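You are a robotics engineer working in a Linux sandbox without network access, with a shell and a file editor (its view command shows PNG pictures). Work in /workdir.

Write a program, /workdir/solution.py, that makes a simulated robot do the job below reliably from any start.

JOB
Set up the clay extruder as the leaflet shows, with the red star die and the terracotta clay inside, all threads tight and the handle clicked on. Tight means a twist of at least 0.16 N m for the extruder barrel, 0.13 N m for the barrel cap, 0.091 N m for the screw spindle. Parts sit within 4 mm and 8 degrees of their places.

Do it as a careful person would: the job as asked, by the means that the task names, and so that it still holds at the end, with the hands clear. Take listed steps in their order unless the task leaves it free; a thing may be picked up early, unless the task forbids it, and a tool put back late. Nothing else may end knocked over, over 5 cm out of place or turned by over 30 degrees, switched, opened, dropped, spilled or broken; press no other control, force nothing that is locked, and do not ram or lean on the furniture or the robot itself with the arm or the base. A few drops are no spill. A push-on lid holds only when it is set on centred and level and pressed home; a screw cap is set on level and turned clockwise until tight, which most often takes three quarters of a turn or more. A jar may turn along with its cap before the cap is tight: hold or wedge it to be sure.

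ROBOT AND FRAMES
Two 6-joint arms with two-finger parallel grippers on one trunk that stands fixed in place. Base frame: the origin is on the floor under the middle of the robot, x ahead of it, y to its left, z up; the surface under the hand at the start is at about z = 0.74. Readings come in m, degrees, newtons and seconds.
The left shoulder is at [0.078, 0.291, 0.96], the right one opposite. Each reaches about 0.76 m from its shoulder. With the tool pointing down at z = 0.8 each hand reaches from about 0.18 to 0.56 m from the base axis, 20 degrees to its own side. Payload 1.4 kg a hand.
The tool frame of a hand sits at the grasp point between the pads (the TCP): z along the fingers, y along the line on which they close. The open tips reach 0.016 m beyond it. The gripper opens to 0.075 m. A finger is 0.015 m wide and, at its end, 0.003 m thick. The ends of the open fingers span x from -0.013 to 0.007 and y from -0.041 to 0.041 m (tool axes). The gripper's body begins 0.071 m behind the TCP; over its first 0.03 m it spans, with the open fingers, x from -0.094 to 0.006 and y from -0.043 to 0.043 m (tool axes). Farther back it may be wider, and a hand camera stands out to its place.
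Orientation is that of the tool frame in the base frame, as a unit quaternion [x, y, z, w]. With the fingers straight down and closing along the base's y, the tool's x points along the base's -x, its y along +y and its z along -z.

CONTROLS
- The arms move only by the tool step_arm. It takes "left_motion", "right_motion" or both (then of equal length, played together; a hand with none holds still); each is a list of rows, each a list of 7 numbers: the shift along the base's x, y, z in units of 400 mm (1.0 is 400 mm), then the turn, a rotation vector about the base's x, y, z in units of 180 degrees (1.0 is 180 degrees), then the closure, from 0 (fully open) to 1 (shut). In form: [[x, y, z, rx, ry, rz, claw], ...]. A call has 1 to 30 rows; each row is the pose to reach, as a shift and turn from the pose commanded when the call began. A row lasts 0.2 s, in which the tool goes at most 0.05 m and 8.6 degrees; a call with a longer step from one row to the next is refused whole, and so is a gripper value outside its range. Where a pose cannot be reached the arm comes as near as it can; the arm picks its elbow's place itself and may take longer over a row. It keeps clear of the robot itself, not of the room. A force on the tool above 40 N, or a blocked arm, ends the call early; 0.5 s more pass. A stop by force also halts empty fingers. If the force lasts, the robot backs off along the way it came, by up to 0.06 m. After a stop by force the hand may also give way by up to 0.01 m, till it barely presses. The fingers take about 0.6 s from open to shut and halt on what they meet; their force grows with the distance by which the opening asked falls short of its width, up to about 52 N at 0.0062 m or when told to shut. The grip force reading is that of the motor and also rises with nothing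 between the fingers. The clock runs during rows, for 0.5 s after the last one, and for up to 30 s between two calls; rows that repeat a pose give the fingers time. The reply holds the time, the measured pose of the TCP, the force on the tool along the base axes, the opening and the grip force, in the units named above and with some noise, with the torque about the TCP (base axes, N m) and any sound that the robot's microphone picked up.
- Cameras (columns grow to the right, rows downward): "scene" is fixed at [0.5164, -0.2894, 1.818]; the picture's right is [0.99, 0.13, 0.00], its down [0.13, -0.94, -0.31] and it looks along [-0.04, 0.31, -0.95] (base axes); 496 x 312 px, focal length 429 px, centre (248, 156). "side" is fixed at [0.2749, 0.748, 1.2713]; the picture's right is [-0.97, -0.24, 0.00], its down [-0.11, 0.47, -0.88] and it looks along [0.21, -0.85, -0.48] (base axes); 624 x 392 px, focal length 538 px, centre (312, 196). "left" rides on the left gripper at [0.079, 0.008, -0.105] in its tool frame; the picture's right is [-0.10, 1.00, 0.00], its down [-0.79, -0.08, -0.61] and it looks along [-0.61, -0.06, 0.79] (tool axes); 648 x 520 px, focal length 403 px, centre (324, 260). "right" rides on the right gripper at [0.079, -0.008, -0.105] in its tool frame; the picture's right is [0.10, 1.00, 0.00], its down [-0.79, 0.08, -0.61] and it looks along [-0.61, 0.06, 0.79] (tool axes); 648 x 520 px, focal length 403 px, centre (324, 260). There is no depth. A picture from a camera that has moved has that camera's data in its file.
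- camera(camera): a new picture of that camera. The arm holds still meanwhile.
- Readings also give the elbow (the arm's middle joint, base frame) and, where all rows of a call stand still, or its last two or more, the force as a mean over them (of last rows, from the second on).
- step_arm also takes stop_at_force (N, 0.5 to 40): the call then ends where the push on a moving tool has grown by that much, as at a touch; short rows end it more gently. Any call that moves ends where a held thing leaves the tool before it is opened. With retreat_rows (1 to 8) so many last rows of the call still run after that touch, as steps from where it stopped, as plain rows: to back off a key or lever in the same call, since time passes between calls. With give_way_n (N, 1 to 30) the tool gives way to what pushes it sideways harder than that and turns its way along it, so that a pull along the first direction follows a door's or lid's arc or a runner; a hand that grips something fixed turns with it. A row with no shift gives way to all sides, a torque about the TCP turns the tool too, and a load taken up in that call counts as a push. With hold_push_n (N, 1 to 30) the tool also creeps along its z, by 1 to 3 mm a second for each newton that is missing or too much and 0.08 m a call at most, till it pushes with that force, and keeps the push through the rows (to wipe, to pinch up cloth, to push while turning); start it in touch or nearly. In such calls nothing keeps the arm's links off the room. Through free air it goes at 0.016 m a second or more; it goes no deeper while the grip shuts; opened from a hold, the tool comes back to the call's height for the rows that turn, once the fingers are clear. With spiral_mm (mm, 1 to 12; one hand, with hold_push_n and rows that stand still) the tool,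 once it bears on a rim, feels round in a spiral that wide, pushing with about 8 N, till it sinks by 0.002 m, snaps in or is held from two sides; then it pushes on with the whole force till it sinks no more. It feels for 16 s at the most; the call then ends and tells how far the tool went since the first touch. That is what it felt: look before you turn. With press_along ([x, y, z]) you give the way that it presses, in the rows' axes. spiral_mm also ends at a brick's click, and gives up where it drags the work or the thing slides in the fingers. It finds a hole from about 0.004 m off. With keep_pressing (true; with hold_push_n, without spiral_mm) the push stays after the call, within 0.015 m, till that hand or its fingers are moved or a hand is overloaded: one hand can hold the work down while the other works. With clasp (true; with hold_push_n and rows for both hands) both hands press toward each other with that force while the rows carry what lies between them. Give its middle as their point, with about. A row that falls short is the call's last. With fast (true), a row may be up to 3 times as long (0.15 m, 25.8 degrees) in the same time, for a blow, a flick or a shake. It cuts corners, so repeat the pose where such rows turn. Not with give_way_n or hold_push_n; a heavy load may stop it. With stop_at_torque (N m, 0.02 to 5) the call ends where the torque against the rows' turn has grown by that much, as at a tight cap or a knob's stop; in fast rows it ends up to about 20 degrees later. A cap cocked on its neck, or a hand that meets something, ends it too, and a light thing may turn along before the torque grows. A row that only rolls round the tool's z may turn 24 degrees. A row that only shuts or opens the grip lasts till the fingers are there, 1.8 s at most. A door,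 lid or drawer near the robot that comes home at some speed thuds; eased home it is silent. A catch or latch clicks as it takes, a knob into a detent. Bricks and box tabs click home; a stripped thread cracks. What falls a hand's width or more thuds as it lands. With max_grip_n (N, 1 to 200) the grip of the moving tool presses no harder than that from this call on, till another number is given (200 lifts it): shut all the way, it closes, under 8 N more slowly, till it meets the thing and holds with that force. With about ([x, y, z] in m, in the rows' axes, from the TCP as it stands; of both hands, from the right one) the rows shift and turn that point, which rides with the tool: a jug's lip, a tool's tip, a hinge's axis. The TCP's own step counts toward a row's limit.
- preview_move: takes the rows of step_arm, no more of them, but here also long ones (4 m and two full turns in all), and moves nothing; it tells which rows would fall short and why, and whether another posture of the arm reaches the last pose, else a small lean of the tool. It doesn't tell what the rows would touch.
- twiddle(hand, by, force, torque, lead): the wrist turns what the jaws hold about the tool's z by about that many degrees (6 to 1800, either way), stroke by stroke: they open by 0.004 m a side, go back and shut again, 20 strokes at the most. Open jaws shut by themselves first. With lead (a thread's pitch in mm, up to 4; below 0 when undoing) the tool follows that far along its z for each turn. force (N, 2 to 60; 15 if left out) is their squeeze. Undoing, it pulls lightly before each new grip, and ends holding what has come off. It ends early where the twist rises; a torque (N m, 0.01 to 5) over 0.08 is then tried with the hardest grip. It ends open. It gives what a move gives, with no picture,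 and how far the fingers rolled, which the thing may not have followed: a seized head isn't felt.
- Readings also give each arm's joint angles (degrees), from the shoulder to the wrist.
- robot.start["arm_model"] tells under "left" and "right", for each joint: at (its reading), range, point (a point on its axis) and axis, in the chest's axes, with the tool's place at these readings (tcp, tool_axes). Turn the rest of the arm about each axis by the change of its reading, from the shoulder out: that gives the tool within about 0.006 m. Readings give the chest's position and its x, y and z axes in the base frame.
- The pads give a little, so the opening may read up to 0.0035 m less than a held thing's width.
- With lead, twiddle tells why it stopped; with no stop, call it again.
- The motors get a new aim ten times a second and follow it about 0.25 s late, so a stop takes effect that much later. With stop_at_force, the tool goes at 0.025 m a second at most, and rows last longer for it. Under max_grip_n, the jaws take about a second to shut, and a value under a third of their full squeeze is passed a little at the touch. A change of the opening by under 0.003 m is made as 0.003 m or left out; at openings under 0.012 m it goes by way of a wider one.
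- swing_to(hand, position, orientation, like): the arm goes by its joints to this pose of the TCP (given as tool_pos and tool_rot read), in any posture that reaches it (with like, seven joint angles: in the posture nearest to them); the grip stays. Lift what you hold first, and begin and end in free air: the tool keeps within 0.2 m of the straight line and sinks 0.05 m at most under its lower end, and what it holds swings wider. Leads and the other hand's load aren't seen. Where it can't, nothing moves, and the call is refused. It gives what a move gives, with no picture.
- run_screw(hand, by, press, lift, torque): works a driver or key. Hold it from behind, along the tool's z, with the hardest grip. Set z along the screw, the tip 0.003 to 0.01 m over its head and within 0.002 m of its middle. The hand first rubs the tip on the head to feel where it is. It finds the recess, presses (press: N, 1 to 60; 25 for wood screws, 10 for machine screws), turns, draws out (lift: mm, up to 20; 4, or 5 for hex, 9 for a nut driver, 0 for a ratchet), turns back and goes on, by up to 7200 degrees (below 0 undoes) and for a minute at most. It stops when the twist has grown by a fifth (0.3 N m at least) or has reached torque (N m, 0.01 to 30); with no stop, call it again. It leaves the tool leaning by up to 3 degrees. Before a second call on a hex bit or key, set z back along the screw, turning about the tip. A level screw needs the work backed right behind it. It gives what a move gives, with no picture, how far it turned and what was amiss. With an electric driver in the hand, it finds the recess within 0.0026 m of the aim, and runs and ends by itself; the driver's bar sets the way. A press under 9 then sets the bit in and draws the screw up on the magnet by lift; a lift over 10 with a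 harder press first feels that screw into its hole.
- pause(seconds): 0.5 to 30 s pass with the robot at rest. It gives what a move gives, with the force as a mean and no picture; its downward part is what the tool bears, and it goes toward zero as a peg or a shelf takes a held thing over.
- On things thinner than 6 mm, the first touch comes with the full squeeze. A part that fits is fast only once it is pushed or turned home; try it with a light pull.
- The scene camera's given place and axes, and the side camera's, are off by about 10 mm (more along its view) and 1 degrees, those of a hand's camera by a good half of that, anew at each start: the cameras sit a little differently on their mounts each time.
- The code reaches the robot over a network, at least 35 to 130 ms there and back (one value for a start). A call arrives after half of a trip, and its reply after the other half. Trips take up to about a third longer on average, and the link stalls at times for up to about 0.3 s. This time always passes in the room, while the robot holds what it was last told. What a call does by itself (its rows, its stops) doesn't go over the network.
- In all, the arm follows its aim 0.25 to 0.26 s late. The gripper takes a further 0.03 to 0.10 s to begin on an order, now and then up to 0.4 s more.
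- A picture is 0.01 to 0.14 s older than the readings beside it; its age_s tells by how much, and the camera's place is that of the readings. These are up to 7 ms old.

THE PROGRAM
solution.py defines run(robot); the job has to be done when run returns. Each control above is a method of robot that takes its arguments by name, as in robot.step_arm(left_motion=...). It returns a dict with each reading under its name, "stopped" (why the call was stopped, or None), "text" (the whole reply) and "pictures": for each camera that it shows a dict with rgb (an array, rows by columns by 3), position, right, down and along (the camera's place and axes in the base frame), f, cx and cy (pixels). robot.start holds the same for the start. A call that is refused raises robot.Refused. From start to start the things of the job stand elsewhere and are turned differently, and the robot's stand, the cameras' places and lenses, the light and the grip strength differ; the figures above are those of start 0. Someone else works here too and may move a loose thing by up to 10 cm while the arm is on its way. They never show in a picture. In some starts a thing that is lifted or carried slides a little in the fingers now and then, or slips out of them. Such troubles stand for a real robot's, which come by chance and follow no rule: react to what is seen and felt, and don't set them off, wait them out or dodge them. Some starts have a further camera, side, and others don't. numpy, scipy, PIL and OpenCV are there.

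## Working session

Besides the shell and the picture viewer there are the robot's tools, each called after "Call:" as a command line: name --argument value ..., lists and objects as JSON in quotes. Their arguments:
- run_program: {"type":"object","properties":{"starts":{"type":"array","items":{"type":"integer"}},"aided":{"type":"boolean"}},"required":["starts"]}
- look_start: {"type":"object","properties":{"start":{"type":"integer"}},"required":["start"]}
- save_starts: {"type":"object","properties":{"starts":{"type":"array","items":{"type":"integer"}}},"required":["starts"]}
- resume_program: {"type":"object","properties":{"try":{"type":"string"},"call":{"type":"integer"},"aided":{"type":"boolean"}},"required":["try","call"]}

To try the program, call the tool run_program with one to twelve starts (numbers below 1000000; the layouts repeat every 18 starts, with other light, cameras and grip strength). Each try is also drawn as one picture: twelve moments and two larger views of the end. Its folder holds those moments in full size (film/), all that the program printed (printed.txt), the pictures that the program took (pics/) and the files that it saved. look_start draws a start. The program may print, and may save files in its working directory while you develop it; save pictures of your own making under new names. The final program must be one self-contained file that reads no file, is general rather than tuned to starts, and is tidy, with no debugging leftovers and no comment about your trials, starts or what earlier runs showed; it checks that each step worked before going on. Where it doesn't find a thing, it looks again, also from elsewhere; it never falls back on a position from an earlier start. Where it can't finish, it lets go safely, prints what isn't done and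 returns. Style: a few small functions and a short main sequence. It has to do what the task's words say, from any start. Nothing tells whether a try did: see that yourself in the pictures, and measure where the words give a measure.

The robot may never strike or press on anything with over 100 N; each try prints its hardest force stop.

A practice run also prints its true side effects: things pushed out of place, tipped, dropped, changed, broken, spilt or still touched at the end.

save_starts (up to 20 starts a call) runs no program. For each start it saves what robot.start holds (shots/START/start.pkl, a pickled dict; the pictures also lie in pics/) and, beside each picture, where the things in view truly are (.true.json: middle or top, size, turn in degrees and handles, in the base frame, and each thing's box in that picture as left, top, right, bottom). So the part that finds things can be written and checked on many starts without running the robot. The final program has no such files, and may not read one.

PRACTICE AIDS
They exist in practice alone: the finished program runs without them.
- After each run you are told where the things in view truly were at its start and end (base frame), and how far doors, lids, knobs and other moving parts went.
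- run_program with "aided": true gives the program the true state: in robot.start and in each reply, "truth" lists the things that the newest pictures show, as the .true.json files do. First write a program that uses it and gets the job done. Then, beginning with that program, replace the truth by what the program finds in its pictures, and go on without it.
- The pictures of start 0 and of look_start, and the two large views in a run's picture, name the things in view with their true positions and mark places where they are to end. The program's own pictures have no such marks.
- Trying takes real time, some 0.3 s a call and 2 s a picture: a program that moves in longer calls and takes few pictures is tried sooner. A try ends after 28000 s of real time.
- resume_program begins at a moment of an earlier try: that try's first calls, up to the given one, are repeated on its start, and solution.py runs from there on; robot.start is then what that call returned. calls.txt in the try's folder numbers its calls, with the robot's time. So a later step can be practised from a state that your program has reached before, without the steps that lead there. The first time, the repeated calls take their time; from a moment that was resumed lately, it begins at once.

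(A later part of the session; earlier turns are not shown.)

```bash
cd /workdir; ls; wc -l src/*.py e5.py m6.py; cat src/a_geom.py src/b_arm.py
```

```text
build.py
cal_fits.pkl
ck_hover.pkl
closeups.pkl
dev.py
e1.py
e2.py
e3.py
e4.py
e5.py
kin0.py
kin1.py
lg.sh
lib0.py
m1.py
m2.py
m3.py
m4.py
m5.py
m6.py
mont.py
pics
plot.py
pv.py
rp.py
runs
shots
show.py
sim.py
solution.py
src
stand_fits.pkl
start0
t_K.py
t_c1.py
t_c2.py
t_c3.py
t_c4.py
t_c5.py
t_cal.py
t_cl.py
t_col.py
t_crop.py
t_f3.py
t_fing.py
t_fing2.py
t_fr.py
t_geo.py
t_j.py
t_k2.py
t_kin.py
t_kp.py
t_lag.py
t_lay.py
t_m1.py
t_p1.py
t_plan.py
t_pnp.py
t_prof.py
t_stand.py
tm.py
tx.py
v
vis0.py
zoom.py
  147 src/a_geom.py
  227 src/b_arm.py
  129 src/c_view.py
   79 src/d_cal.py
   58 src/e_parts.py
   74 src/f_room.py
   94 src/g_plan.py
   36 src/h_cell.py
   87 src/i_handling.py
  150 src/j_building.py
   60 src/x_dev.py
   30 e5.py
   24 m6.py
 1195 total
"""Sets up the clay extruder: die, barrel, clay, piston, cap, spindle and handle.

Lengths are in mm and angles in degrees; a pose is a 4 x 4 matrix in the base frame.
The left arm assembles. The right arm fetches far parts and watches from the side.
"""
import collections
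import itertools
import math

import cv2
import numpy as np
from numpy.linalg import inv, norm
from scipy.spatial import ConvexHull, cKDTree
from scipy.spatial.transform import Rotation

TABLE = 740.0


class Setback(Exception):
    """A step did not work."""


# ---------------------------------------------------------------- poses and shapes

def frame(x=0.0, y=0.0, z=0.0, rx=0.0, ry=0.0, rz=0.0):
    """The pose with this shift and this rotation vector."""
    pose = np.eye(4)
    pose[:3, :3] = cv2.Rodrigues(np.radians([rx, ry, rz]))[0]
    pose[:3, 3] = x, y, z
    return pose


def apply(pose, points):
    return np.asarray(points) @ pose[:3, :3].T + pose[:3, 3]


def change(start, end):
    """The shift and the rotation vector, in base axes, from one pose to another."""
    turn = Rotation.from_matrix(end[:3, :3] @ start[:3, :3].T).as_rotvec(degrees=True)
    return np.r_[end[:3, 3] - start[:3, 3], turn]


def changed(pose, step):
    moved = frame(0, 0, 0, *step[3:]) @ pose
    moved[:3, 3] = pose[:3, 3] + step[:3]
    return moved


def raised(pose, height):
    return frame(z=height) @ pose


def line(start, end, pace=30.0):
    """Poses along the straight way to end, at most pace mm or pace / 5 degrees apart."""
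    step = change(start, end)
    count = math.ceil(max(norm(step[:3]), 5 * norm(step[3:]), 1e-6) / pace)
    return [changed(start, step * (i + 1) / count) for i in range(count)]


def pointing(yaw, pitch):
    """A tool that points down, pitched forward and then turned about the vertical."""
    return frame(rz=yaw) @ frame(ry=180 - pitch)


def heading(pose):
    """The yaw of a tool pose."""
    return math.degrees(math.atan2(-pose[0, 1], pose[1, 1]))


class Solid:
    """A convex body."""

    def __init__(self, points):
        hull = ConvexHull(np.array(points, float))
        self.corners = hull.points[hull.vertices]
        self.planes = np.unique(hull.equations.round(4), axis=0)

    def hides(self, eye, points, grow):
        """Whether the solid, grown a little, stands between the eye and each point."""
        along = (points - eye) @ self.planes[:, :3].T
        reach = grow - self.planes[:, :3] @ eye - self.planes[:, 3]
        cuts = reach / np.where(abs(along) < 1e-9, 1e-9, along)
        enter = np.where(along < 0, cuts, 0).max(1)
        leave = np.where(along >= 0, cuts, 9).min(1)
        return (enter < leave) & (enter < 1 - 2 / norm(points - eye, axis=1))


def disc(radius, low, high, bevel=0.5, sides=48):
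    rings = [(radius - bevel, low), (radius, low + bevel), (radius, high - bevel), (radius - bevel, high)]
    angles = np.arange(sides) * 2 * np.pi / sides
    return Solid([(r * math.cos(a), r * math.sin(a), z) for r, z in rings for a in angles])


def box(low, high, bevel=0.5):
    middle, half = np.add(high, low) / 2, np.subtract(high, low) / 2
    return Solid([middle + (half - bevel * (1 - axis)) * side
                  for side in itertools.product((-1, 1), repeat=3) for axis in np.eye(3)])


class Body:
    """Solids at a pose."""

    def __init__(self, solids, pose=None):
        self.solids, self.pose = list(solids), pose

    def contour(self, view, spacing):
        """Points that the view sees on the solids' borders, each with the border's direction."""
        eye, found = apply(inv(self.pose), view.pose[:3, 3]), []
        for solid in self.solids:
            pixels = view.pixels(solid.corners, self.pose)
            ring = cv2.convexHull(pixels.astype(np.float32), returnPoints=False)[:, 0]
            marks = along_line(solid.corners[[*ring, ring[0]]], view, self.pose, spacing)
            for other in self.solids:
                if other is not solid:
                    marks = marks[~other.hides(eye, marks[:, :3], 0.4)]
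            found.append(marks)
        return np.vstack(found)


class Fingers(Body):
    """The two fingers of a gripper, with the border that its own camera sees."""

    BORDER = [(-36.2, 1.25, -20), (-5.8, 0, 14.8), (6.8, 0, 14.8), (6.8, 2.8, 14.8), (6.8, 5.1, 2), (6.8, 6.1, -4),
              (6.8, 7.6, -12), (6.8, 13, -25)]

    def __init__(self, pose, gap):
        tip = [(x, y, z) for z, back, thick in ((15, -6, 3), (-4, -24, 7)) for x in (6, back) for y in (0, thick)]
        shank = tip[4:] + [(x, y, z) for z in (-55, -75) for x in (6, -75) for y in (0, 32)]
        self.sides = [np.array([1, side, 1]) for side in (1, -1)]
        self.middle = np.array([0, gap / 2, 0])
        super().__init__([Solid((piece + self.middle) * side) for piece in (tip, shank) for side in self.sides], pose)

    def contour(self, view, spacing):
        return np.vstack([along_line(((self.BORDER + self.middle) * side)[::side[1]], view, self.pose, spacing)
                          for side in self.sides])


def along_line(corners, view, pose, spacing):
    """Rows of (point, normal in the picture), spacing pixels apart along a polyline."""
    sides = np.diff(view.pixels(corners, pose), axis=0)
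    lengths = norm(sides, axis=1)
    marks = np.arange(spacing / 2, min(lengths.sum(), 4000), spacing)
    k = np.searchsorted(lengths.cumsum(), marks)
    left = ((lengths.cumsum()[k] - marks) / lengths[k])[:, None]
    return np.c_[corners[k] * left + corners[k + 1] * (1 - left), sides[k, ::-1] * [1, -1] / lengths[k, None]]


# ---------------------------------------------------------------- arms

JOINT_LOW = np.array([-148, -88, 28, -88, 2, -118.0])
JOINT_HIGH = np.array([173, 118, 175, 88, 178, 118.0])
FRICTION = np.array([0.55, 1.3, 0.95, 0.9, 0.9, 0.9])      # by which a moving link trails its aim
SAG = np.array([0, -0.1, -0.25, 0, 0, 0])
BACKLASH = np.array([0.06, 0.05, 0.03, 0.05, 0.04, 0.06])  # by which a moving link trails its motor
STIFFNESS = np.array([1.4, 1.4, 1.4, 0.7, 0.175, 0.175])    # N m for each degree
UPPER_ARM, FOREARM, WRIST, HAND = 264.0, (245.0, 60.0), 74.0, (44.0, 0.0, 166.3)
OPEN = 75.0


def links(sign, q, errors=np.zeros((6, 3))):
    """The poses of an arm's six links and of its tool; sign is 1 for the left arm, -1 for the right."""
    places = errors + [(60, 300 * sign, 960), (20, 0, 0), (0, 0, UPPER_ARM), (FOREARM[0], 0, FOREARM[1]),
                       (WRIST, 0, 0), (0, 0, 0)]
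    turns = [(0, 0, -sign * q[0]), (0, q[1], 0), (0, q[2] - 90, 0), (0, q[3], 0),
             (0, 0, sign * (q[4] - 90)), (-sign * q[5], 0, 0)]
    steps = [frame(*place, *turn) for place, turn in zip(places, turns)] + [frame(HAND[2], 0, -HAND[0], ry=90)]
    return list(itertools.accumulate(steps, np.matmul))


def angles(sign, pose):
    """The joint angles for a tool pose. Out of reach, the elbow comes out below its range."""
    x, y, z = apply(pose, np.negative(HAND)) - (60, 300 * sign, 960)
    azimuth = math.degrees(math.atan2(y, x))
    tool = frame(rz=-azimuth)[:3, :3] @ pose[:3, :3]
    pitch = (math.degrees(math.atan2(-tool[2, 2], tool[0, 2])) + 90) % 360 - 90
    side = math.degrees(math.asin(max(-1, min(1, tool[1, 2]))))
    out = math.hypot(x, y) - 20 - WRIST * math.cos(math.radians(pitch))
    up = z + WRIST * math.sin(math.radians(pitch))
    lower = math.hypot(*FOREARM)
    span = min(max(math.hypot(out, up), 50), UPPER_ARM + lower - 0.01)
    lean = math.acos((UPPER_ARM**2 + span**2 - lower**2) / (2 * UPPER_ARM * span))
    bend = math.acos((UPPER_ARM**2 + lower**2 - span**2) / (2 * UPPER_ARM * lower))
    shoulder = math.degrees(math.atan2(out, up) - lean)
    elbow = 180 - math.degrees(bend - math.atan2(FOREARM[1], FOREARM[0]))
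    rest = (frame(ry=pitch) @ frame(rz=side) @ frame(ry=90))[:3, :3].T @ tool
    roll = math.degrees(math.atan2(rest[1, 0], rest[0, 0]))
    return np.array([-sign * azimuth, shoulder, elbow, pitch + 90 - shoulder - elbow, 90 + sign * side, -sign * roll])


def camera_pose(picture):
    u, _, vt = np.linalg.svd(np.transpose([picture["right"], picture["down"], picture["along"]]))
    pose = frame(*np.multiply(picture["position"], 1000))
    pose[:3, :3] = u @ vt
    return pose


class Arm:
    """An arm that moves in true coordinates: its calibration and its friction are allowed for."""

    def __init__(self, robot, side):
        self.robot, self.side, self.sign = robot, side, 1 if side == "left" else -1
        self.zero, self.errors = np.zeros(6), np.zeros((6, 3))
        self.backlash, self.trailing = BACKLASH, np.zeros(6)
        self.joints = np.delete(robot.start[side + "_joint angles"], 2)
        self.take(robot.start)
        self.aim, self.load, self.claw = self.joints.copy(), np.zeros(6), 0.0
        self.leads = np.array([SAG + FRICTION, SAG - FRICTION])
        self.drawn_mount = inv(links(self.sign, self.joints)[-1]) @ camera_pose(robot.start["pictures"][side])
        self.mount = self.drawn_mount

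    def take(self, reply, passed=()):
        """Takes in the readings after the motors have passed through those joint angles."""
        read = frame(*np.multiply(reply[self.side + "_tool_pos"], 1000))
        read[:3, :3] = Rotation.from_quat(reply[self.side + "_tool_rot"]).as_matrix()
        for q in [*passed, angles(self.sign, read)]:
            self.trailing = np.clip(self.trailing + (self.joints - q) / np.maximum(self.backlash, 0.15), -1, 1)
            self.joints = q
        self.gap, self.reply = 1000 * reply[self.side + "_finger_gap"], reply

    def tool_at(self, joints):
        return links(self.sign, joints + self.zero, self.errors)[-1]

    @property
    def stance(self):
        return self.joints + self.trailing * self.backlash

    @property
    def pose(self):
        return self.tool_at(self.stance)

    def joints_for(self, pose):
        wanted = pose
        for _ in range(3):
            q = angles(self.sign, wanted) - self.zero
            if q[2] < 20:
                break
            wanted = wanted @ inv(self.tool_at(q)) @ pose
        return q

    def slack(self, pose):
        """By about how many degrees a tool pose stays inside the joints' ranges and off the robot's own body."""
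        q = angles(self.sign, pose) - self.zero
        x, y, _ = apply(pose, self.mount[:3, 3])
        return min((q - JOINT_LOW).min(), (JOINT_HIGH - q).min(), (math.hypot(x - 60, max(abs(y) - 300, 0)) - 100) / 3)

    def send(self, aims, claws, **options):
        """Plays one row for each set of aimed joint angles."""
        start = links(self.sign, self.aim)[-1]
        rows = [[*(change(start, links(self.sign, q)[-1]) / [400, 400, 400, 180, 180, 180]).tolist(), claw]
                for q, claw in zip(aims, claws)]
        reply = self.robot.step_arm(**{self.side + "_motion": rows}, **options)
        self.aim = np.array(aims[-1])
        return reply

    def spaced(self, aims):
        """The aims, with as many between them as the longest step of a row calls for."""
        rows = []
        for a, b in zip([self.aim, *aims], aims):
            count, excess = 1, 2
            while excess > 1:
                poses = [links(self.sign, q)[-1] for q in np.linspace(a, b, count + 1)]
                excess = max(max(norm(step[:3]) / 48, norm(step[3:]) / 8.4) for step in map(change, poses, poses[1:]))
                count = math.ceil(count * max(excess, 1))
            rows += list(np.linspace(a, b, count + 1)[1:])
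        return rows

    def follow(self, way, rest=1, free=True, gap=None, push=0.0, **options):
        """Takes the links through these joint angles, aiming ahead by friction; False if stopped.

        With gap the fingers go there first. With push the tool bears straight down with that force.
        After a move in free air the aim is eased, and the friction is learned from what was missed.
        """
        aims, last, run, claw = [], self.stance, np.zeros(6), self.claw
        lead = self.aim - self.load - last
        if gap is not None:
            aims = [last + self.leads.mean(0)] * 2 if self.load.any() else []
            self.claw, self.load = float(1 - gap / OPEN), np.zeros(6)
        waiting = len(self.spaced(aims))
        aims += [aims[-1] if aims else self.aim] * (gap is not None)
        if push and not self.load.any():
            aims += [last + lead + share * push * self.give(last) for share in (0.5, 1)]
        for q in way:
            step = q - last
            run = np.where((step * run >= 0) | (abs(step) < 0.1), run + step, step)
            wanted = np.select([run > 0.05, run < -0.05], self.leads, lead)
            self.load = push * self.give(q) if push else np.zeros(6)
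            if abs(wanted - lead).max() > 0.5:
                aims.append(last + wanted + self.load)
            aims.append(q + wanted + self.load)
            last, lead = q, wanted
        aims = self.spaced(aims + aims[-1:] * (rest + free) + [last + self.leads.mean(0)] * free)
        claws = [claw] * waiting + [self.claw] * (len(aims) - waiting)
        for i in range(0, len(aims), 30):
            reply = self.send(aims[i:i + 30], claws[i:i + 30], **options)
            if reply["stopped"] or "out of reach" in reply["text"]:
                self.take(reply)
                self.aim, self.load = self.joints, np.zeros(6)
                return False
        self.take(reply, way[:-1])
        missed = last - self.stance
        LOG(self.side, 'missed', missed, 'run', np.clip(run, -9, 9).round(1))
        if free:
            self.leads += np.clip(0.5 * missed, -0.4, 0.4) * [run > 0.05, run < -0.05]
        return True

    def rest_here(self):
        """Makes the present pose the commanded one; after a stop the command is not known."""
        self.aim = self.joints
        self.take(self.robot.swing_to(hand=self.side, position=self.reply[self.side + "_tool_pos"],
                                      orientation=self.reply[self.side + "_tool_rot"],
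                                      like=self.reply[self.side + "_joint angles"]))

    def straight(self, *poses, pace=30.0):
        return [self.joints_for(pose) for a, b in zip((self.pose,) + poses, poses) for pose in line(a, b, pace)]

    def play(self, way, **options):
        if not self.follow(way, **options):
            raise Setback(f"the {self.side} arm was stopped: {self.reply['stopped'] or 'out of reach'}")

    def move(self, *poses, pace=30.0, **options):
        self.play(self.straight(*poses, pace=pace), **options)

    def slopes(self, point, q=None):
        """How a degree at each joint shifts and turns the tool's point; one column for each joint."""
        q = self.stance if q is None else q
        here = self.tool_at(q) @ frame(*point)
        return np.transpose([change(here, self.tool_at(q + step) @ frame(*point)) for step in np.eye(6)])

    def give(self, q):
        """By how far each joint is aimed past its place for each newton of downward push."""
        return -self.slopes((0, 0, 8), q)[2] * np.degrees(0.001) / STIFFNESS

    def settle(self, pose, point=(0, 0, 0), within=1.0, hover=0.0, tries=7):
        """Brings the tool's point to where the pose puts it, moving only joints that are worth their scatter.

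        With hover it stays that much higher, where the shoulder alone can lower it to the place.
        """
        for _ in range(tries):
            slopes, weights = self.slopes(point), np.diag([1, 1, 0.3 if hover else 0.6, 0.5, 0.5, 0.3])
            sink = slopes[:, 1] / slopes[2, 1]
            weights[:2, 2] = -sink[:2] * bool(hover)
            miss = weights @ (change(self.pose @ frame(*point), pose @ frame(*point)) + hover * sink)
            LOG('settle', miss, round(norm(miss), 2))
            if norm(miss[:3]) < within and norm(miss[3:]) < 1:
                break
            options = []
            for used in list(itertools.product((0, 1), repeat=6))[1:]:
                moving = weights @ slopes * used
                step = np.linalg.lstsq(moving, miss, rcond=1e-6)[0]
                options.append((norm(miss - moving @ step) ** 2 + norm(0.2 * moving) ** 2, step))
            self.play([self.stance + min(options, key=lambda option: option[0])[1]])

    def sink(self, depth, point=(0, 0, 0), **options):
        """Lowers the tool's point by the shoulder alone, which keeps it from swaying."""
        step = np.eye(6)[1] * -depth / self.slopes(point)[2, 1]
        return self.follow(list(np.linspace(self.stance, self.stance + step, 2 + int(abs(depth) / 3))[1:]), **options)

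    def grip(self, gap, force=200):
        """Opens to gap; 0 shuts the fingers with that force."""
        self.follow([], free=False, gap=gap, max_grip_n=force)

    def look(self):
        return View(self.robot.camera(camera=self.side)["pictures"][self.side], self)

    def eye_on(self, target, yaw, pitch, distance, aside=14.0):
        """The tool pose from which the camera sees target at that distance, clear of the fingertips."""
        pose = pointing(yaw, pitch)
        seen = apply(self.mount @ frame(rx=aside), (0, 0, distance))
        return frame(*(np.array(target) - apply(pose, seen))) @ pose

    def bearing(self, point):
        return math.degrees(math.atan2(point[1] - 300 * self.sign, point[0] - 60))
```

```bash
cd /workdir; cat src/c_view.py src/d_cal.py src/e_parts.py
```

```text
# ---------------------------------------------------------------- pictures and outline fitting

class View:
    """A picture, its camera's pose, and its colours as measured against the table's green."""

    def __init__(self, picture, arm=None):
        self.focus, self.centre = picture["f"], np.array([picture["cx"], picture["cy"]]) - 0.5
        self.pose, self.arm, self.screens = camera_pose(picture), arm, []
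        rgb = cv2.GaussianBlur(picture["rgb"].astype(np.float32), (0, 0), 0.7)
        self.rgb = picture["rgb"]
        self.size = np.array(rgb.shape[1::-1])
        red, green, blue = np.log(rgb + 12).transpose(2, 0, 1)
        cool, warm = green - red, green - blue
        table = (cool > 0.12) & (cool < 0.45) & (warm > 0.05) & (warm < 0.45)
        self.cool, self.warm, self.light = (c - np.median(c[table]) for c in (cool, warm, (red + green + blue) / 3))
        self.off_green = np.clip(np.hypot(self.cool, self.warm) / 0.2, 0, 1)
        self.shades = rgb @ np.float32([[1 / 3, -2, 0], [1 / 3, 2, 2], [1 / 3, 0, -2]])
        if arm:
            self.joints, self.trailing = angles(arm.sign, self.pose @ inv(arm.drawn_mount)), arm.trailing
            self.own_fingers = Fingers(None, arm.gap)
            self.screens.append(self.own_fingers)
            self.locate()

    def locate(self):
        """Places a hand camera by its arm's present calibration."""
        self.own_fingers.pose = self.arm.tool_at(self.joints + self.trailing * self.arm.backlash)
        self.pose = self.own_fingers.pose @ self.arm.mount

    def pixels(self, points, pose=np.eye(4)):
        seen = apply(inv(self.pose) @ pose, points)
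        return seen[..., :2] / np.maximum(seen[..., 2:], 1) * self.focus + self.centre

    def shows(self, pixels, border=4):
        return ((pixels > border) & (pixels < self.size - 1 - border)).all(-1)

    def outline(self, body, spacing=3.0):
        """The points of the body that lie on its visible outline, and their normals in the picture."""
        marks = body.contour(self, spacing)
        marks = marks[self.shows(self.pixels(marks[:, :3], body.pose))]
        for screen in self.screens:
            if screen is not body:
                eye = apply(inv(screen.pose), self.pose[:3, 3])
                for solid in screen.solids:
                    marks = marks[~solid.hides(eye, apply(inv(screen.pose) @ body.pose, marks[:, :3]), 1.2)]
        return marks[:, :3], marks[:, 3:]

    def edges(self, body, reach):
        """For each outline point the nearest edge across it: (points, normals, pixels, weights)."""
        points, normals = self.outline(body)
        pixels = self.pixels(points, body.pose)
        if not len(points):
            return points, normals, pixels, np.zeros(0)
        steps = np.arange(-2 * reach - 1, 2 * reach + 1.01, 0.5)
        across = pixels[:, None] + steps[:, None] * normals[:, None]
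        along = (normals[:, ::-1] * [1, -1])[:, None]
        profile = sum(sample(self.shades, across + k * along) for k in (-1, 0, 1)) / 3
        slope = norm(profile[:, 2:] - profile[:, :-2], axis=2) / (profile[..., 0].mean(1, keepdims=True) + 50)
        peaks = (slope[:, 1:-1] >= slope[:, :-2]) & (slope[:, 1:-1] > slope[:, 2:])
        inside, outside = (sample(self.off_green, across[:, 2:-2] + k * normals[:, None]) for k in (-2, 3))
        merit = np.minimum(slope[:, 1:-1], 0.08) * peaks * np.exp(-0.5 * (steps[2:-2] / reach) ** 2)
        merit *= 0.15 + np.maximum(inside - outside, 0)
        best = merit.argmax(1)
        before, top, after = (slope[np.arange(len(best)), best + k] for k in range(3))
        offsets = steps[best + 2] + 0.25 * (before - after) / np.minimum(before - 2 * top + after, -1e-6) * merit.any(1)
        return points, normals, pixels + offsets[:, None] * normals, np.clip((top - 0.015) / 0.05, 0, 1) * merit.any(1)

    def misses(self, body, edges):
        points, normals, pixels, _ = edges
        return ((self.pixels(points, body.pose) - pixels) * normals).sum(1)

    def slide(self, body, reach):
        """The picture shift that best lays the body's outline on the border of the green, and its merit."""
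        points, normals = self.outline(body, 6)
        if len(points) < 5:
            return np.zeros(2), 0.0
        shifts = np.mgrid[-reach:reach + 1:2, -reach:reach + 1:2].reshape(2, -1).T
        pixels = self.pixels(points, body.pose) + shifts[:, None]
        soft = cv2.GaussianBlur(self.off_green, (0, 0), 1.5)
        merit = (sample(soft, pixels - 3 * normals) - sample(soft, pixels + 3 * normals)).mean(1)
        return shifts[merit.argmax()], merit.max()

    def turn_onto(self, body, reach):
        """Turns the camera so that the body's outline lies on the border of the green; gives the merit."""
        shift, merit = self.slide(body, reach)
        self.pose = self.pose @ frame(0, 0, 0, *np.degrees([shift[1], -shift[0], 0]) / self.focus)
        return merit


def sample(image, pixels):
    return cv2.remap(image, pixels.astype(np.float32), None, cv2.INTER_LINEAR, borderMode=cv2.BORDER_REPLICATE)


def solve(misses, x, spread, scale, rounds=2):
    """Robust least squares for x, which is expected to be 0 give or take spread."""
    for _ in range(rounds):
        now = misses(x)
        slopes = np.array([(misses(x + step * 1e-3) - now) * 1e3 for step in np.diag(spread)])
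        weighted = slopes / (1 + (now / scale) ** 2)
        x = x - spread * np.linalg.solve(weighted @ slopes.T + np.eye(len(x)), weighted @ now + x / spread)
    return x


def track(pairs, arrange, spread, start=None, reaches=(5, 3, 2, 1.5, 1)):
    """Finds the x for which arrange(x) lays each (view, body) on its edges; gives the shares that fit."""
    spread = np.maximum(spread, 1e-4)
    x = np.zeros(len(spread)) if start is None else np.array(start, float)
    for reach in reaches:
        arrange(x)
        edges = [view.edges(body, reach) for view, body in pairs]

        def misses(x):
            arrange(x)
            return np.concatenate([view.misses(body, e) * e[3] for (view, body), e in zip(pairs, edges)])
        x = solve(misses, x, spread, reach / 2)
    arrange(x)
    return [((abs(view.misses(body, e)) < 1) & (e[3] > 0.2)).sum() / max(len(e[3]), 15)
            for (view, body), e in zip(pairs, edges)]


def nudging(*items):
    """An arrange function that shifts and turns each (thing, pivot pose) by six numbers of x."""
    before = [inv(pivot) @ thing.pose for thing, pivot in items]

    def arrange(x):
        for (thing, pivot), local, step in zip(items, before, np.reshape(x, (-1, 6))):
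            thing.pose = pivot @ frame(*step) @ local
    return arrange


# ---------------------------------------------------------------- calibration

STAND = [box((-50, -65, 1.6), (55, 65, 15.7), 0.7), box((-28.1, -32.1, 45.6), (30, 32.1, 51.9)),
         disc(16.75, 51.9, 65.9, 0.7), box((-18, 26, 15.7), (27, 32, 45.6)), box((-18, -32, 15.7), (27, -26, 45.6))]


def fit_mount(view):
    """Finds how the hand camera sits on its gripper from the outline of the open fingers."""
    arm = view.arm

    def arrange(x):
        arm.mount = arm.drawn_mount @ frame(*x)
        view.locate()
    guesses = []
    for depth in range(-21, 22, 3):
        arrange([0, 0, depth])
        shift, merit = view.slide(view.own_fingers, 54)
        guesses.append((merit, [*(-shift / view.focus * (135 - depth)), depth, 0, 0, 0]))
    return track([(view, view.own_fingers)], arrange, [5, 5, 6, 0.3, 0.3, 0.4], max(guesses)[1])[0] > 0.75


def fit_camera(view, stand, reach):
    """Corrects the view's pose by the outline of the stand; gives the share of the outline that fits."""
    start, results = view.pose, []
    for depth, turn in itertools.product((0, -12, 12), (0, -4, 4)):
        view.pose = stand.pose @ frame(rz=turn) @ inv(stand.pose) @ start @ frame(z=depth)
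        results.append((view.turn_onto(stand, reach), view.pose))
    view.pose = max(results, key=lambda result: result[0])[1]
    return track([(view, stand)], nudging((view, stand.pose)), [8, 8, 8, 2, 2, 2], reaches=(6, 4, 3, 2, 1.5, 1, 1))[0]


def calibrate(arm, sights, stand, stand_spread):
    """Fits the arm's zeros, link errors, backlash and camera mount to (view, the stand's pose in its camera)."""
    mount, place = arm.mount, stand.pose

    def misses(x):
        arm.zero, arm.errors, arm.backlash = x[:6], x[6:24].reshape(6, 3), BACKLASH + x[24:30]
        arm.mount, stand.pose = frame(*x[30:36]) @ mount, place @ frame(x[36], x[37], rz=x[38])
        for view, _ in sights:
            view.locate()
        return np.concatenate([change(stand.pose, view.pose @ sight) / np.repeat([0.4, 0.12], 3) for view, sight in sights])
    spread = np.r_[[0.8] * 3, [2.5] * 3, [3] * 18, [0.08] * 6, [0.7] * 3, [0.3] * 3, stand_spread]
    x = solve(misses, solve(misses, np.zeros(39), spread, 100), spread, 3, 3)
    return np.sqrt((misses(x).reshape(-1, 6)[:, :3] ** 2).mean()) * 0.4


def spread_out(candidates, count):
    """That many of the joint postures, as unlike each other as can be, in an order with short ways."""
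    chosen = candidates[:1]
    while len(chosen) < min(count, len(candidates)):
        chosen.append(max(candidates, key=lambda q: min(norm(q - other) for other in chosen)))
    order = [chosen.pop(0)]
    while chosen:
        order.append(chosen.pop(int(np.argmin([norm(q - order[-1]) for q in chosen]))))
    return order


def learn_arm(arm, stand, stand_spread):
    """Looks at the stand from several sides and calibrates the arm by it; gives the views."""
    middle = apply(stand.pose, (0, 0, 25))
    poses = [arm.eye_on(middle, arm.bearing(middle) + yaw, pitch, distance)
             for yaw in (0, -25, 25, -50, 50) for pitch in (10, -8, 25, 38) for distance in (300, 240, 380)]
    postures = [arm.joints_for(pose) for pose in poses if pose[2, 3] > TABLE + 135 and arm.slack(pose) > 8]
    sights, mount = [], arm.mount
    for q in spread_out(postures, 9):
        arm.play([q])
        view = arm.look()
        share = fit_camera(view, stand, 30 if sights else 70)
        LOG(arm.side, 'stand view', round(share, 2))
        if share > 0.72:
            sights.append((view, inv(view.pose) @ stand.pose))
            arm.mount = mount
            error = calibrate(arm, sights, stand, stand_spread)
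    if len(sights) < 3 or error > 3:
        raise Setback(f"the {arm.side} arm could not be calibrated")
    LOG(arm.side, 'calibrated', len(sights), round(error, 2), arm.zero, 'lash', arm.backlash, stand.pose[:3, 3])
    return [view for view, _ in sights]


# ---------------------------------------------------------------- parts

class Part(Body):
    """A part. Its frame has the origin in the middle of its lower end, and z upward as it is built in.

    tilts: the ways it can lie on the table. width, force: of the grip. pinch: the point of the tool
    that goes to the height hold on its axis. entry, landing, seat: how high over the table its lower
    end is when it meets the rim, when it has gone in, and when it is home.
    thread: pitch of the tool and hold for screwing, and the twist in N m that it is drawn up to.
    """

    def __init__(self, name, solids, tilts, width, force, pinch, hold, entry, landing, seat, thread=None):
        super().__init__(solids)
        self.name, self.width, self.force, self.thread = name, width, force, thread
        self.pinch, self.hold = np.array(pinch, float), hold
        self.entry, self.landing, self.seat = entry, landing, seat
        corners = np.vstack([solid.corners for solid in solids])
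        self.height, self.radius = corners[:, 2].max(), norm(corners[:, :2], axis=1).max()
        self.round = np.ptp(corners[:, 0]) < 1.2 * np.ptp(corners[:, 1])
        self.rests = [frame(ry=tilt) @ frame(z=-self.height / 2) for tilt in tilts]
        self.rests = [raised(rest, TABLE - apply(rest, corners)[:, 2].min()) for rest in self.rests]
        self.points = filling(solids)
        self.held = None

    @property
    def middle(self):
        return apply(self.pose, (0, 0, self.height / 2))

    def grasp(self, pitch, hold=None):
        """The tool's pose in the part's frame when it pinches the axis."""
        return frame(z=hold or self.hold) @ pointing(0, pitch) @ frame(*-self.pinch)


def filling(solids, step=4.0):
    """Points that fill the solids."""
    found = []
    for solid in solids:
        low, high = solid.corners.min(0), solid.corners.max(0)
        axes = [np.linspace(a + 0.5, b - 0.5, math.ceil((b - a) / step) + 1) for a, b in zip(low, high)]
        grid = np.stack(np.meshgrid(*axes), -1).reshape(-1, 3)
        found.append(grid[(grid @ solid.planes[:, :3].T + solid.planes[:, 3]).max(1) < 1])
    return np.vstack(found)


def kit():
    """The parts in the leaflet's order."""
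    return [
        Part("die", [disc(12.8, 0, 13, 0.6)], [0], 25.6, 20, (2, 0, 12), 9.5, 66, 61.7, 61.7),
        Part("barrel", [disc(21.3, 0, 22.3), disc(15, 22.3, 95, 1.4)], [95], 30, 45, (0, 0, 6), 56, 66, 62.5, 56.7,
             (45, 70, 0.32)),
        Part("clay", [disc(10, 0, 49.5, 1.5)], [0], 20, 5, (1, 0, 10), 39, 152, 130, 75),
        Part("piston", [disc(10.7, 0, 22, 1.2)], [0], 21.4, 20, (2, 0, 12), 17.5, 152, 143, 125),
        Part("cap", [disc(19.4, 0, 22)], [0], 38.8, 45, (1, 0, 9), 12, 152, 148, 142, (45, 12, 0.28)),
        Part("spindle", [disc(3.8, 0, 51.5, 0.8), disc(13.2, 51.5, 67), disc(3.5, 67, 79, 0.8)], [90], 26, 45,
             (0, 0, 9), 59, 164, 155, 135, (55, 59, 0.2)),
        Part("handle", [disc(11.5, 0, 12), box((-42, -11, 12), (42, 11, 24), 2.3)], [0], 22, 45, (1, 0, 10), 17,
             214, 208, 202),
    ]
```

```bash
cd /workdir; cat src/f_room.py src/g_plan.py src/h_cell.py src/i_handling.py
```

```text
# ---------------------------------------------------------------- clearance and ways

def finger_balls(gap):
    """Rows of (x, y, z, radius) that cover the fingers, in the tool frame."""
    balls = []
    for z, thick in ((13, 3), (7, 4), (0, 5.5), (-9, 7), (-20, 11), (-35, 19), (-52, 28)):
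        radius = thick / 2 + 0.5
        for x in np.linspace(7 - radius, 0.88 * z - 19 + radius, 3 if z > 5 else 5):
            balls += [(x, side * (gap + thick) / 2, z, radius) for side in (1, -1)]
    return np.array(balls)


BODY_BALLS = np.array([(x, y, -84, 15) for x in (-8, -32, -56, -80) for y in (-36, -12, 12, 36)]
                      + [(-44, 0, z, 33) for z in (-115, -140, -170, -200)]
                      + [(x, 0, -115, 9) for x in (0, 15, 30, 45, 60)] + [(82, y, -110, 17) for y in (-8, 8)])


def placed(pose, balls):
    return np.c_[apply(pose, balls[:, :3]), balls[:, 3]]


def hand_balls(pose, gap):
    return placed(pose, np.vstack([finger_balls(gap), BODY_BALLS]))


def arm_balls(arm, q):
    joints = [pose[:3, 3] for pose in links(arm.sign, q + arm.zero, arm.errors)[1:5]]
    return np.vstack([np.c_[np.linspace(a, b, 8), [45] * 8] for a, b in zip(joints, joints[1:])])


class Room:
    """What stands in the way, as points."""

    def __init__(self, clouds):
        self.tree = cKDTree(np.vstack(clouds))

    def clearance(self, balls, enough=40.0):
        gaps = self.tree.query(balls[:, :3], distance_upper_bound=enough + balls[:, 3].max())[0] - balls[:, 3]
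        return min(gaps.min(), enough)


def travel(arm, goal, room, load=None, gap=None):
    """Takes the tool, and the part it holds, to the goal by the shortest way that keeps clear."""
    cargo = np.zeros((0, 4)) if load is None else np.c_[apply(load.held, load.points[::5]), [3] * len(load.points[::5])]
    carried = np.vstack([finger_balls(gap or arm.gap), BODY_BALLS, cargo])

    def clearance(q):
        balls = placed(arm.tool_at(q), carried)
        return min(room.clearance(np.vstack([balls, arm_balls(arm, q)])), (balls[:, 2] - balls[:, 3]).min() - TABLE)

    def detours(pose):
        back = frame(rz=arm.bearing(pose[:3, 3]))[:3, 0]
        stops = [frame(*(-pull * back + (0, 0, lift))) @ pose
                 for lift, pull in ((50, 0), (50, 70), (110, 30), (100, 130), (180, 90))]
        return [()] + [(arm.joints_for(stop),) for stop in stops if arm.slack(stop) > 1]
    end = arm.joints_for(goal)
    if arm.slack(goal) < 0:
        raise Setback(f"the {arm.side} arm cannot reach that far")
    routes = [(*out, *middle, *into, end) for out in detours(arm.pose) for into in detours(goal)
              for middle in ((), (arm.home,))]
    routes.sort(key=lambda route: norm(np.diff([arm.joints, *route], axis=0), axis=1).sum() + 5 * len(route))
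    wanted = min(25, clearance(arm.joints) - 2, clearance(end) - 2)
    legs = {}

    def leg(a, b):
        key = (*a, *b)
        if key not in legs:
            legs[key] = min(clearance(q) for q in np.linspace(a, b, 3 + int(norm(b - a) / 3)))
        return legs[key]
    best = max(routes, key=lambda route: min(wanted, *(leg(a, b) for a, b in zip((arm.joints,) + route, route)))) \
        if leg(arm.joints, end) < wanted else (end,)
    arm.play(best, gap=gap)


# ---------------------------------------------------------------- choosing grasps

PITCHES = [*range(-135, 16, 15), 25, 30, 35, 40, 45, 50, 60, 65, 75, 90, 105, 120, 130, 135, 150]
RISE = 45.0   # a part is approached from this far above

Grasp = collections.namedtuple("Grasp", "mark pitch twist pose")   # pose: of the part, once it is squeezed


def rating(arm, pose, gap, room):
    """How good a tool pose at the table is: above 0 it can be used, and 1 is ample."""
    if pose[2, 2] > -0.6:
        return -1.0
    marks = [(arm.slack(pose) - 1) / 10]
    if min(marks) > 0:
        balls = hand_balls(pose, gap)
        low = balls[:, 2] - balls[:, 3] - TABLE
        marks += [(low.min() - 2) * 5, (low[-len(BODY_BALLS):].min() - 4) / 12, (arm.slack(raised(pose, RISE)) - 1) / 10]
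    if min(marks) > 0:
        marks += [(min(room.clearance(balls + (0, 0, up, 0)) for up in (0, 15, 30)) - 2) / 12]
    return min(1.0, *marks)


def opening(part, twist=0):
    return min(OPEN, part.width + 20 + abs(twist))


def grasps(arm, part, pose, room, pitches=PITCHES, plain=False):
    """The best grasp at each pitch for the part at that pose; plain leaves out the slanted ones."""
    free = part.round and abs(pose[2, 2]) > 0.7
    spins = range(0, 360, 30 if plain else 10) if free else (0, 180) if plain or not part.round else range(0, 360, 15)
    middle, best = apply(pose, (0, 0, part.hold)), {}
    tools = {pitch: part.grasp(pitch) for pitch in pitches}
    for twist, spin in itertools.product((0,) if free or plain else (0, -20, 20, -35, 35), spins):
        turned = frame(*middle, rz=twist) @ frame(*-middle) @ pose @ frame(rz=spin)
        for pitch in pitches:
            tool = turned @ tools[pitch]
            askew = abs((heading(tool) - arm.bearing(middle) + 180) % 360 - 180)
            worth = (1 - abs(twist) / 50) * (1 - abs(tool[2, 1])) * (1 - askew / 2000)
            so_far = best[pitch].mark if pitch in best else 0
            mark = worth > so_far and worth * rating(arm, tool, opening(part, twist), room)
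            if mark > so_far:
                best[pitch] = Grasp(mark, pitch, twist, turned)
    return best


def turning_range(arm, axis, grasp, heights, span=110):
    """The least and the greatest yaw, at most span apart, at which a grasp reaches these heights on the axis."""
    ahead = round(arm.bearing(axis))
    yaws = [yaw for yaw in range(ahead - 55, ahead + 56, 5)
            if all(arm.slack(frame(*axis + (0, 0, z), rz=yaw) @ grasp) > 5 for z in heights)]
    if not yaws:
        return None
    spare = max(yaws[-1] - yaws[0] - span, 0) / 2
    return yaws[0] + spare, yaws[-1] - spare


def building_pitches(cell, part):
    """The pitches at which the left hand can build the part in, and how well each suits that."""
    suits = {}
    for pitch in (p for p in PITCHES if 25 <= p <= 90):
        yaws = turning_range(cell.left, cell.axis, part.grasp(pitch), (part.landing - 5, part.entry + 25))
        if yaws:
            suits[pitch] = min(1, np.ptp(yaws) / (80 if part.thread else 30)) - pitch / 2000
    return suits


def building_grasp(cell, part, pose, room, suits, plain=False):
    options = [grasp._replace(mark=grasp.mark * suits[pitch])
               for pitch, grasp in grasps(cell.left, part, pose, room, suits, plain).items()]
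    return max(options, key=lambda grasp: grasp.mark, default=Grasp(0, 0, 0, None))


def staging(cell, part, suits):
    """How to lay the part where the left hand can take it well: (mark, arm, grasp, new pose)."""
    arms = [(arm, cell.room(arm, part)) for arm in (cell.left, cell.right)]
    takes = [grasps(arm, part, part.pose, room) for arm, room in arms]
    spots = [(x, y) for x in range(300, 521, 40) for y in range(-120, 441, 40)]
    reach = max(part.radius, part.height / 2)
    spare = {spot: arms[0][1].clearance(np.array([[*spot, TABLE + 10, reach]]), 60) for spot in spots}
    spots.sort(key=lambda spot: norm(np.subtract(spot, (370, part.middle[1] / 2 + 30))) / 6 - spare[spot])
    best = (0, None, None, None)
    for spot, rest in itertools.product([spot for spot in spots if spare[spot] > 20][:14], part.rests):
        for yaw in (0,) if part.round and abs(rest[2, 2]) > 0.7 else range(0, 360, 30):
            pose = frame(*spot, rz=yaw) @ rest
            then = building_grasp(cell, part, pose, arms[0][1], suits, True).mark
            for (arm, room), take in zip(arms, takes):
                pitches = [pitch for pitch in take if min(take[pitch].mark, then) > best[0] / 0.9]
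                for pitch, put in grasps(arm, part, pose, room, pitches, True).items():
                    mark = take[pitch].mark * min(put.mark, then)
                    if mark > best[0]:
                        best = (mark, arm, take[pitch], put.pose)
    return best


# ---------------------------------------------------------------- the work cell

class Cell:
    """The arms, the stand with what is built on it, the loose parts and the things to keep clear of."""

    def __init__(self, robot):
        self.robot, self.left, self.right = robot, Arm(robot, "left"), Arm(robot, "right")
        self.tower, self.parts, self.built = Body(STAND), kit(), []
        self.clutter, self.top = np.zeros((0, 3)), 65.9

    @property
    def axis(self):
        return self.tower.pose[:3, 3]

    def on_axis(self, height, yaw=0.0):
        return frame(*self.axis + (0, 0, height), rz=yaw)

    def other(self, arm):
        return self.right if arm is self.left else self.left

    def room(self, arm, without=None):
        """Everything that the arm must not touch."""
        other = self.other(arm)
        balls = np.vstack([hand_balls(other.pose, other.gap), arm_balls(other, other.joints)])
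        shell = np.vstack([balls[:, :3] + balls[:, 3:] * side for side in np.vstack([np.eye(3), -np.eye(3)])])
        loose = [apply(part.pose, part.points) for part in self.parts if part is not without and part.pose is not None]
        return Room([self.clutter, shell, apply(self.tower.pose, filling(STAND, 6)), *loose])

    def add(self, part, height):
        """Counts the part as built in, with its lower end at that height over the table."""
        part.pose, part.held, part.seat = raised(self.tower.pose, height), None, height
        self.tower.solids += [Solid(solid.corners + (0, 0, height)) for solid in part.solids]
        self.top = max(self.top, height + part.height)
        self.built.append(part)


# ---------------------------------------------------------------- taking and laying down

def park(cell, arm):
    if norm(arm.joints - arm.home) > 8:
        travel(arm, arm.tool_at(arm.home), cell.room(arm))


def find_in_hand(arm, part, view):
    """Fits the held part to the picture, wherever between the fingers it has slid."""
    pivot, fits = arm.pose @ frame(*part.pinch), []
    for slide, turn in [(0, 0), (6, 0), (-6, 0), (0, 10), (0, -10), (11, 0), (0, 22), (0, -22)]:
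        part.pose = pivot @ frame(ry=turn) @ inv(pivot) @ arm.pose @ part.held @ frame(z=-slide)
        share = track([(view, part)], nudging((part, pivot)), [2.5, 0.7, 2.5, 1, 5, 1], reaches=(8, 5, 3, 2, 1.5, 1))[0]
        fits.append((share, part.pose))
        if share > 0.85:
            break
    share, part.pose = max(fits, key=lambda fit: fit[0])
    LOG('in hand', round(share, 2), len(fits), change(part.held, inv(arm.pose) @ part.pose).round(1), 'gap', round(arm.gap, 1))
    if share < 0.4 or arm.gap < part.width - 6:
        raise Setback(f"the {part.name} is not in the hand")
    part.held = inv(arm.pose) @ part.pose


def pick(cell, arm, part, grasp):
    """Looks at the part from close by, takes it and lifts it."""
    LOG('PICK', part.name, arm.side, round(grasp.mark, 2), grasp.pitch, grasp.twist, 't', arm.reply['t'])
    park(cell, cell.other(arm))
    planned, hand = part.pose, part.grasp(grasp.pitch)
    travel(arm, raised(grasp.pose @ hand, RISE), cell.room(arm), gap=opening(part, grasp.twist))
    if not confirm(arm.look(), part):
        raise Setback(f"the {part.name} is not where it was")
    shift = change(planned, part.pose)
    LOG('  pregrasp', shift.round(1))
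    goal = part.pose @ inv(planned) @ grasp.pose @ hand
    arm.move(raised(goal, 14))
    arm.settle(raised(goal, 12), part.pinch, 2.5, tries=2)
    arm.move(goal)
    arm.settle(goal, part.pinch, 1.5, tries=4)
    LOG('  miss', change(goal, arm.pose).round(1))
    arm.grip(0, part.force)
    if abs(arm.gap - part.width + 1.5) > 4:
        raise Setback(f"the fingers missed the {part.name}")
    part.held = frame(*(inv(arm.pose) @ goal)[:3, 3] * [1, 0, 1]) @ inv(hand)
    arm.move(raised(goal, RISE))
    find_in_hand(arm, part, arm.look())
    TLOG(cell, part)


def let_go(arm, part):
    """Opens the fingers and draws them back."""
    arm.grip(opening(part))
    part.held = None
    arm.move(arm.pose @ frame(z=-20), raised(arm.pose @ frame(z=-35), 20))


def lay_down(cell, arm, part, pose):
    goal = pose @ inv(part.held)
    travel(arm, raised(goal, RISE), cell.room(arm, part), part)
    arm.move(raised(goal, 10))
    arm.move(raised(goal, -1), free=False, pace=6)
    arm.play([arm.stance], free=False, push=1.5)
    LOG('  laid', change(goal, arm.pose).round(1), arm.reply[arm.side + '_force'])
    part.pose = pose
    arm.grip(opening(part))
    part.held = None
    arm.move(raised(arm.pose, RISE))
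    confirm(arm.look(), part)
    TLOG(cell, part)


def fetch(cell, part):
    """Gets the part into the left hand, held fit for building; lays it elsewhere first if need be."""
    suits = building_pitches(cell, part)
    for moves in range(4):
        grasp = building_grasp(cell, part, part.pose, cell.room(cell.left, part), suits)
        if grasp.mark < 0.5 - 0.2 * moves or not grasp.mark:
            mark, arm, take, pose = staging(cell, part, suits)
            if mark > 1.5 * grasp.mark:
                pick(cell, arm, part, take)
                lay_down(cell, arm, part, pose)
                continue
        if grasp.mark:
            pick(cell, cell.left, part, grasp)
            return grasp.pitch
    raise Setback(f"no way to take the {part.name}")
```

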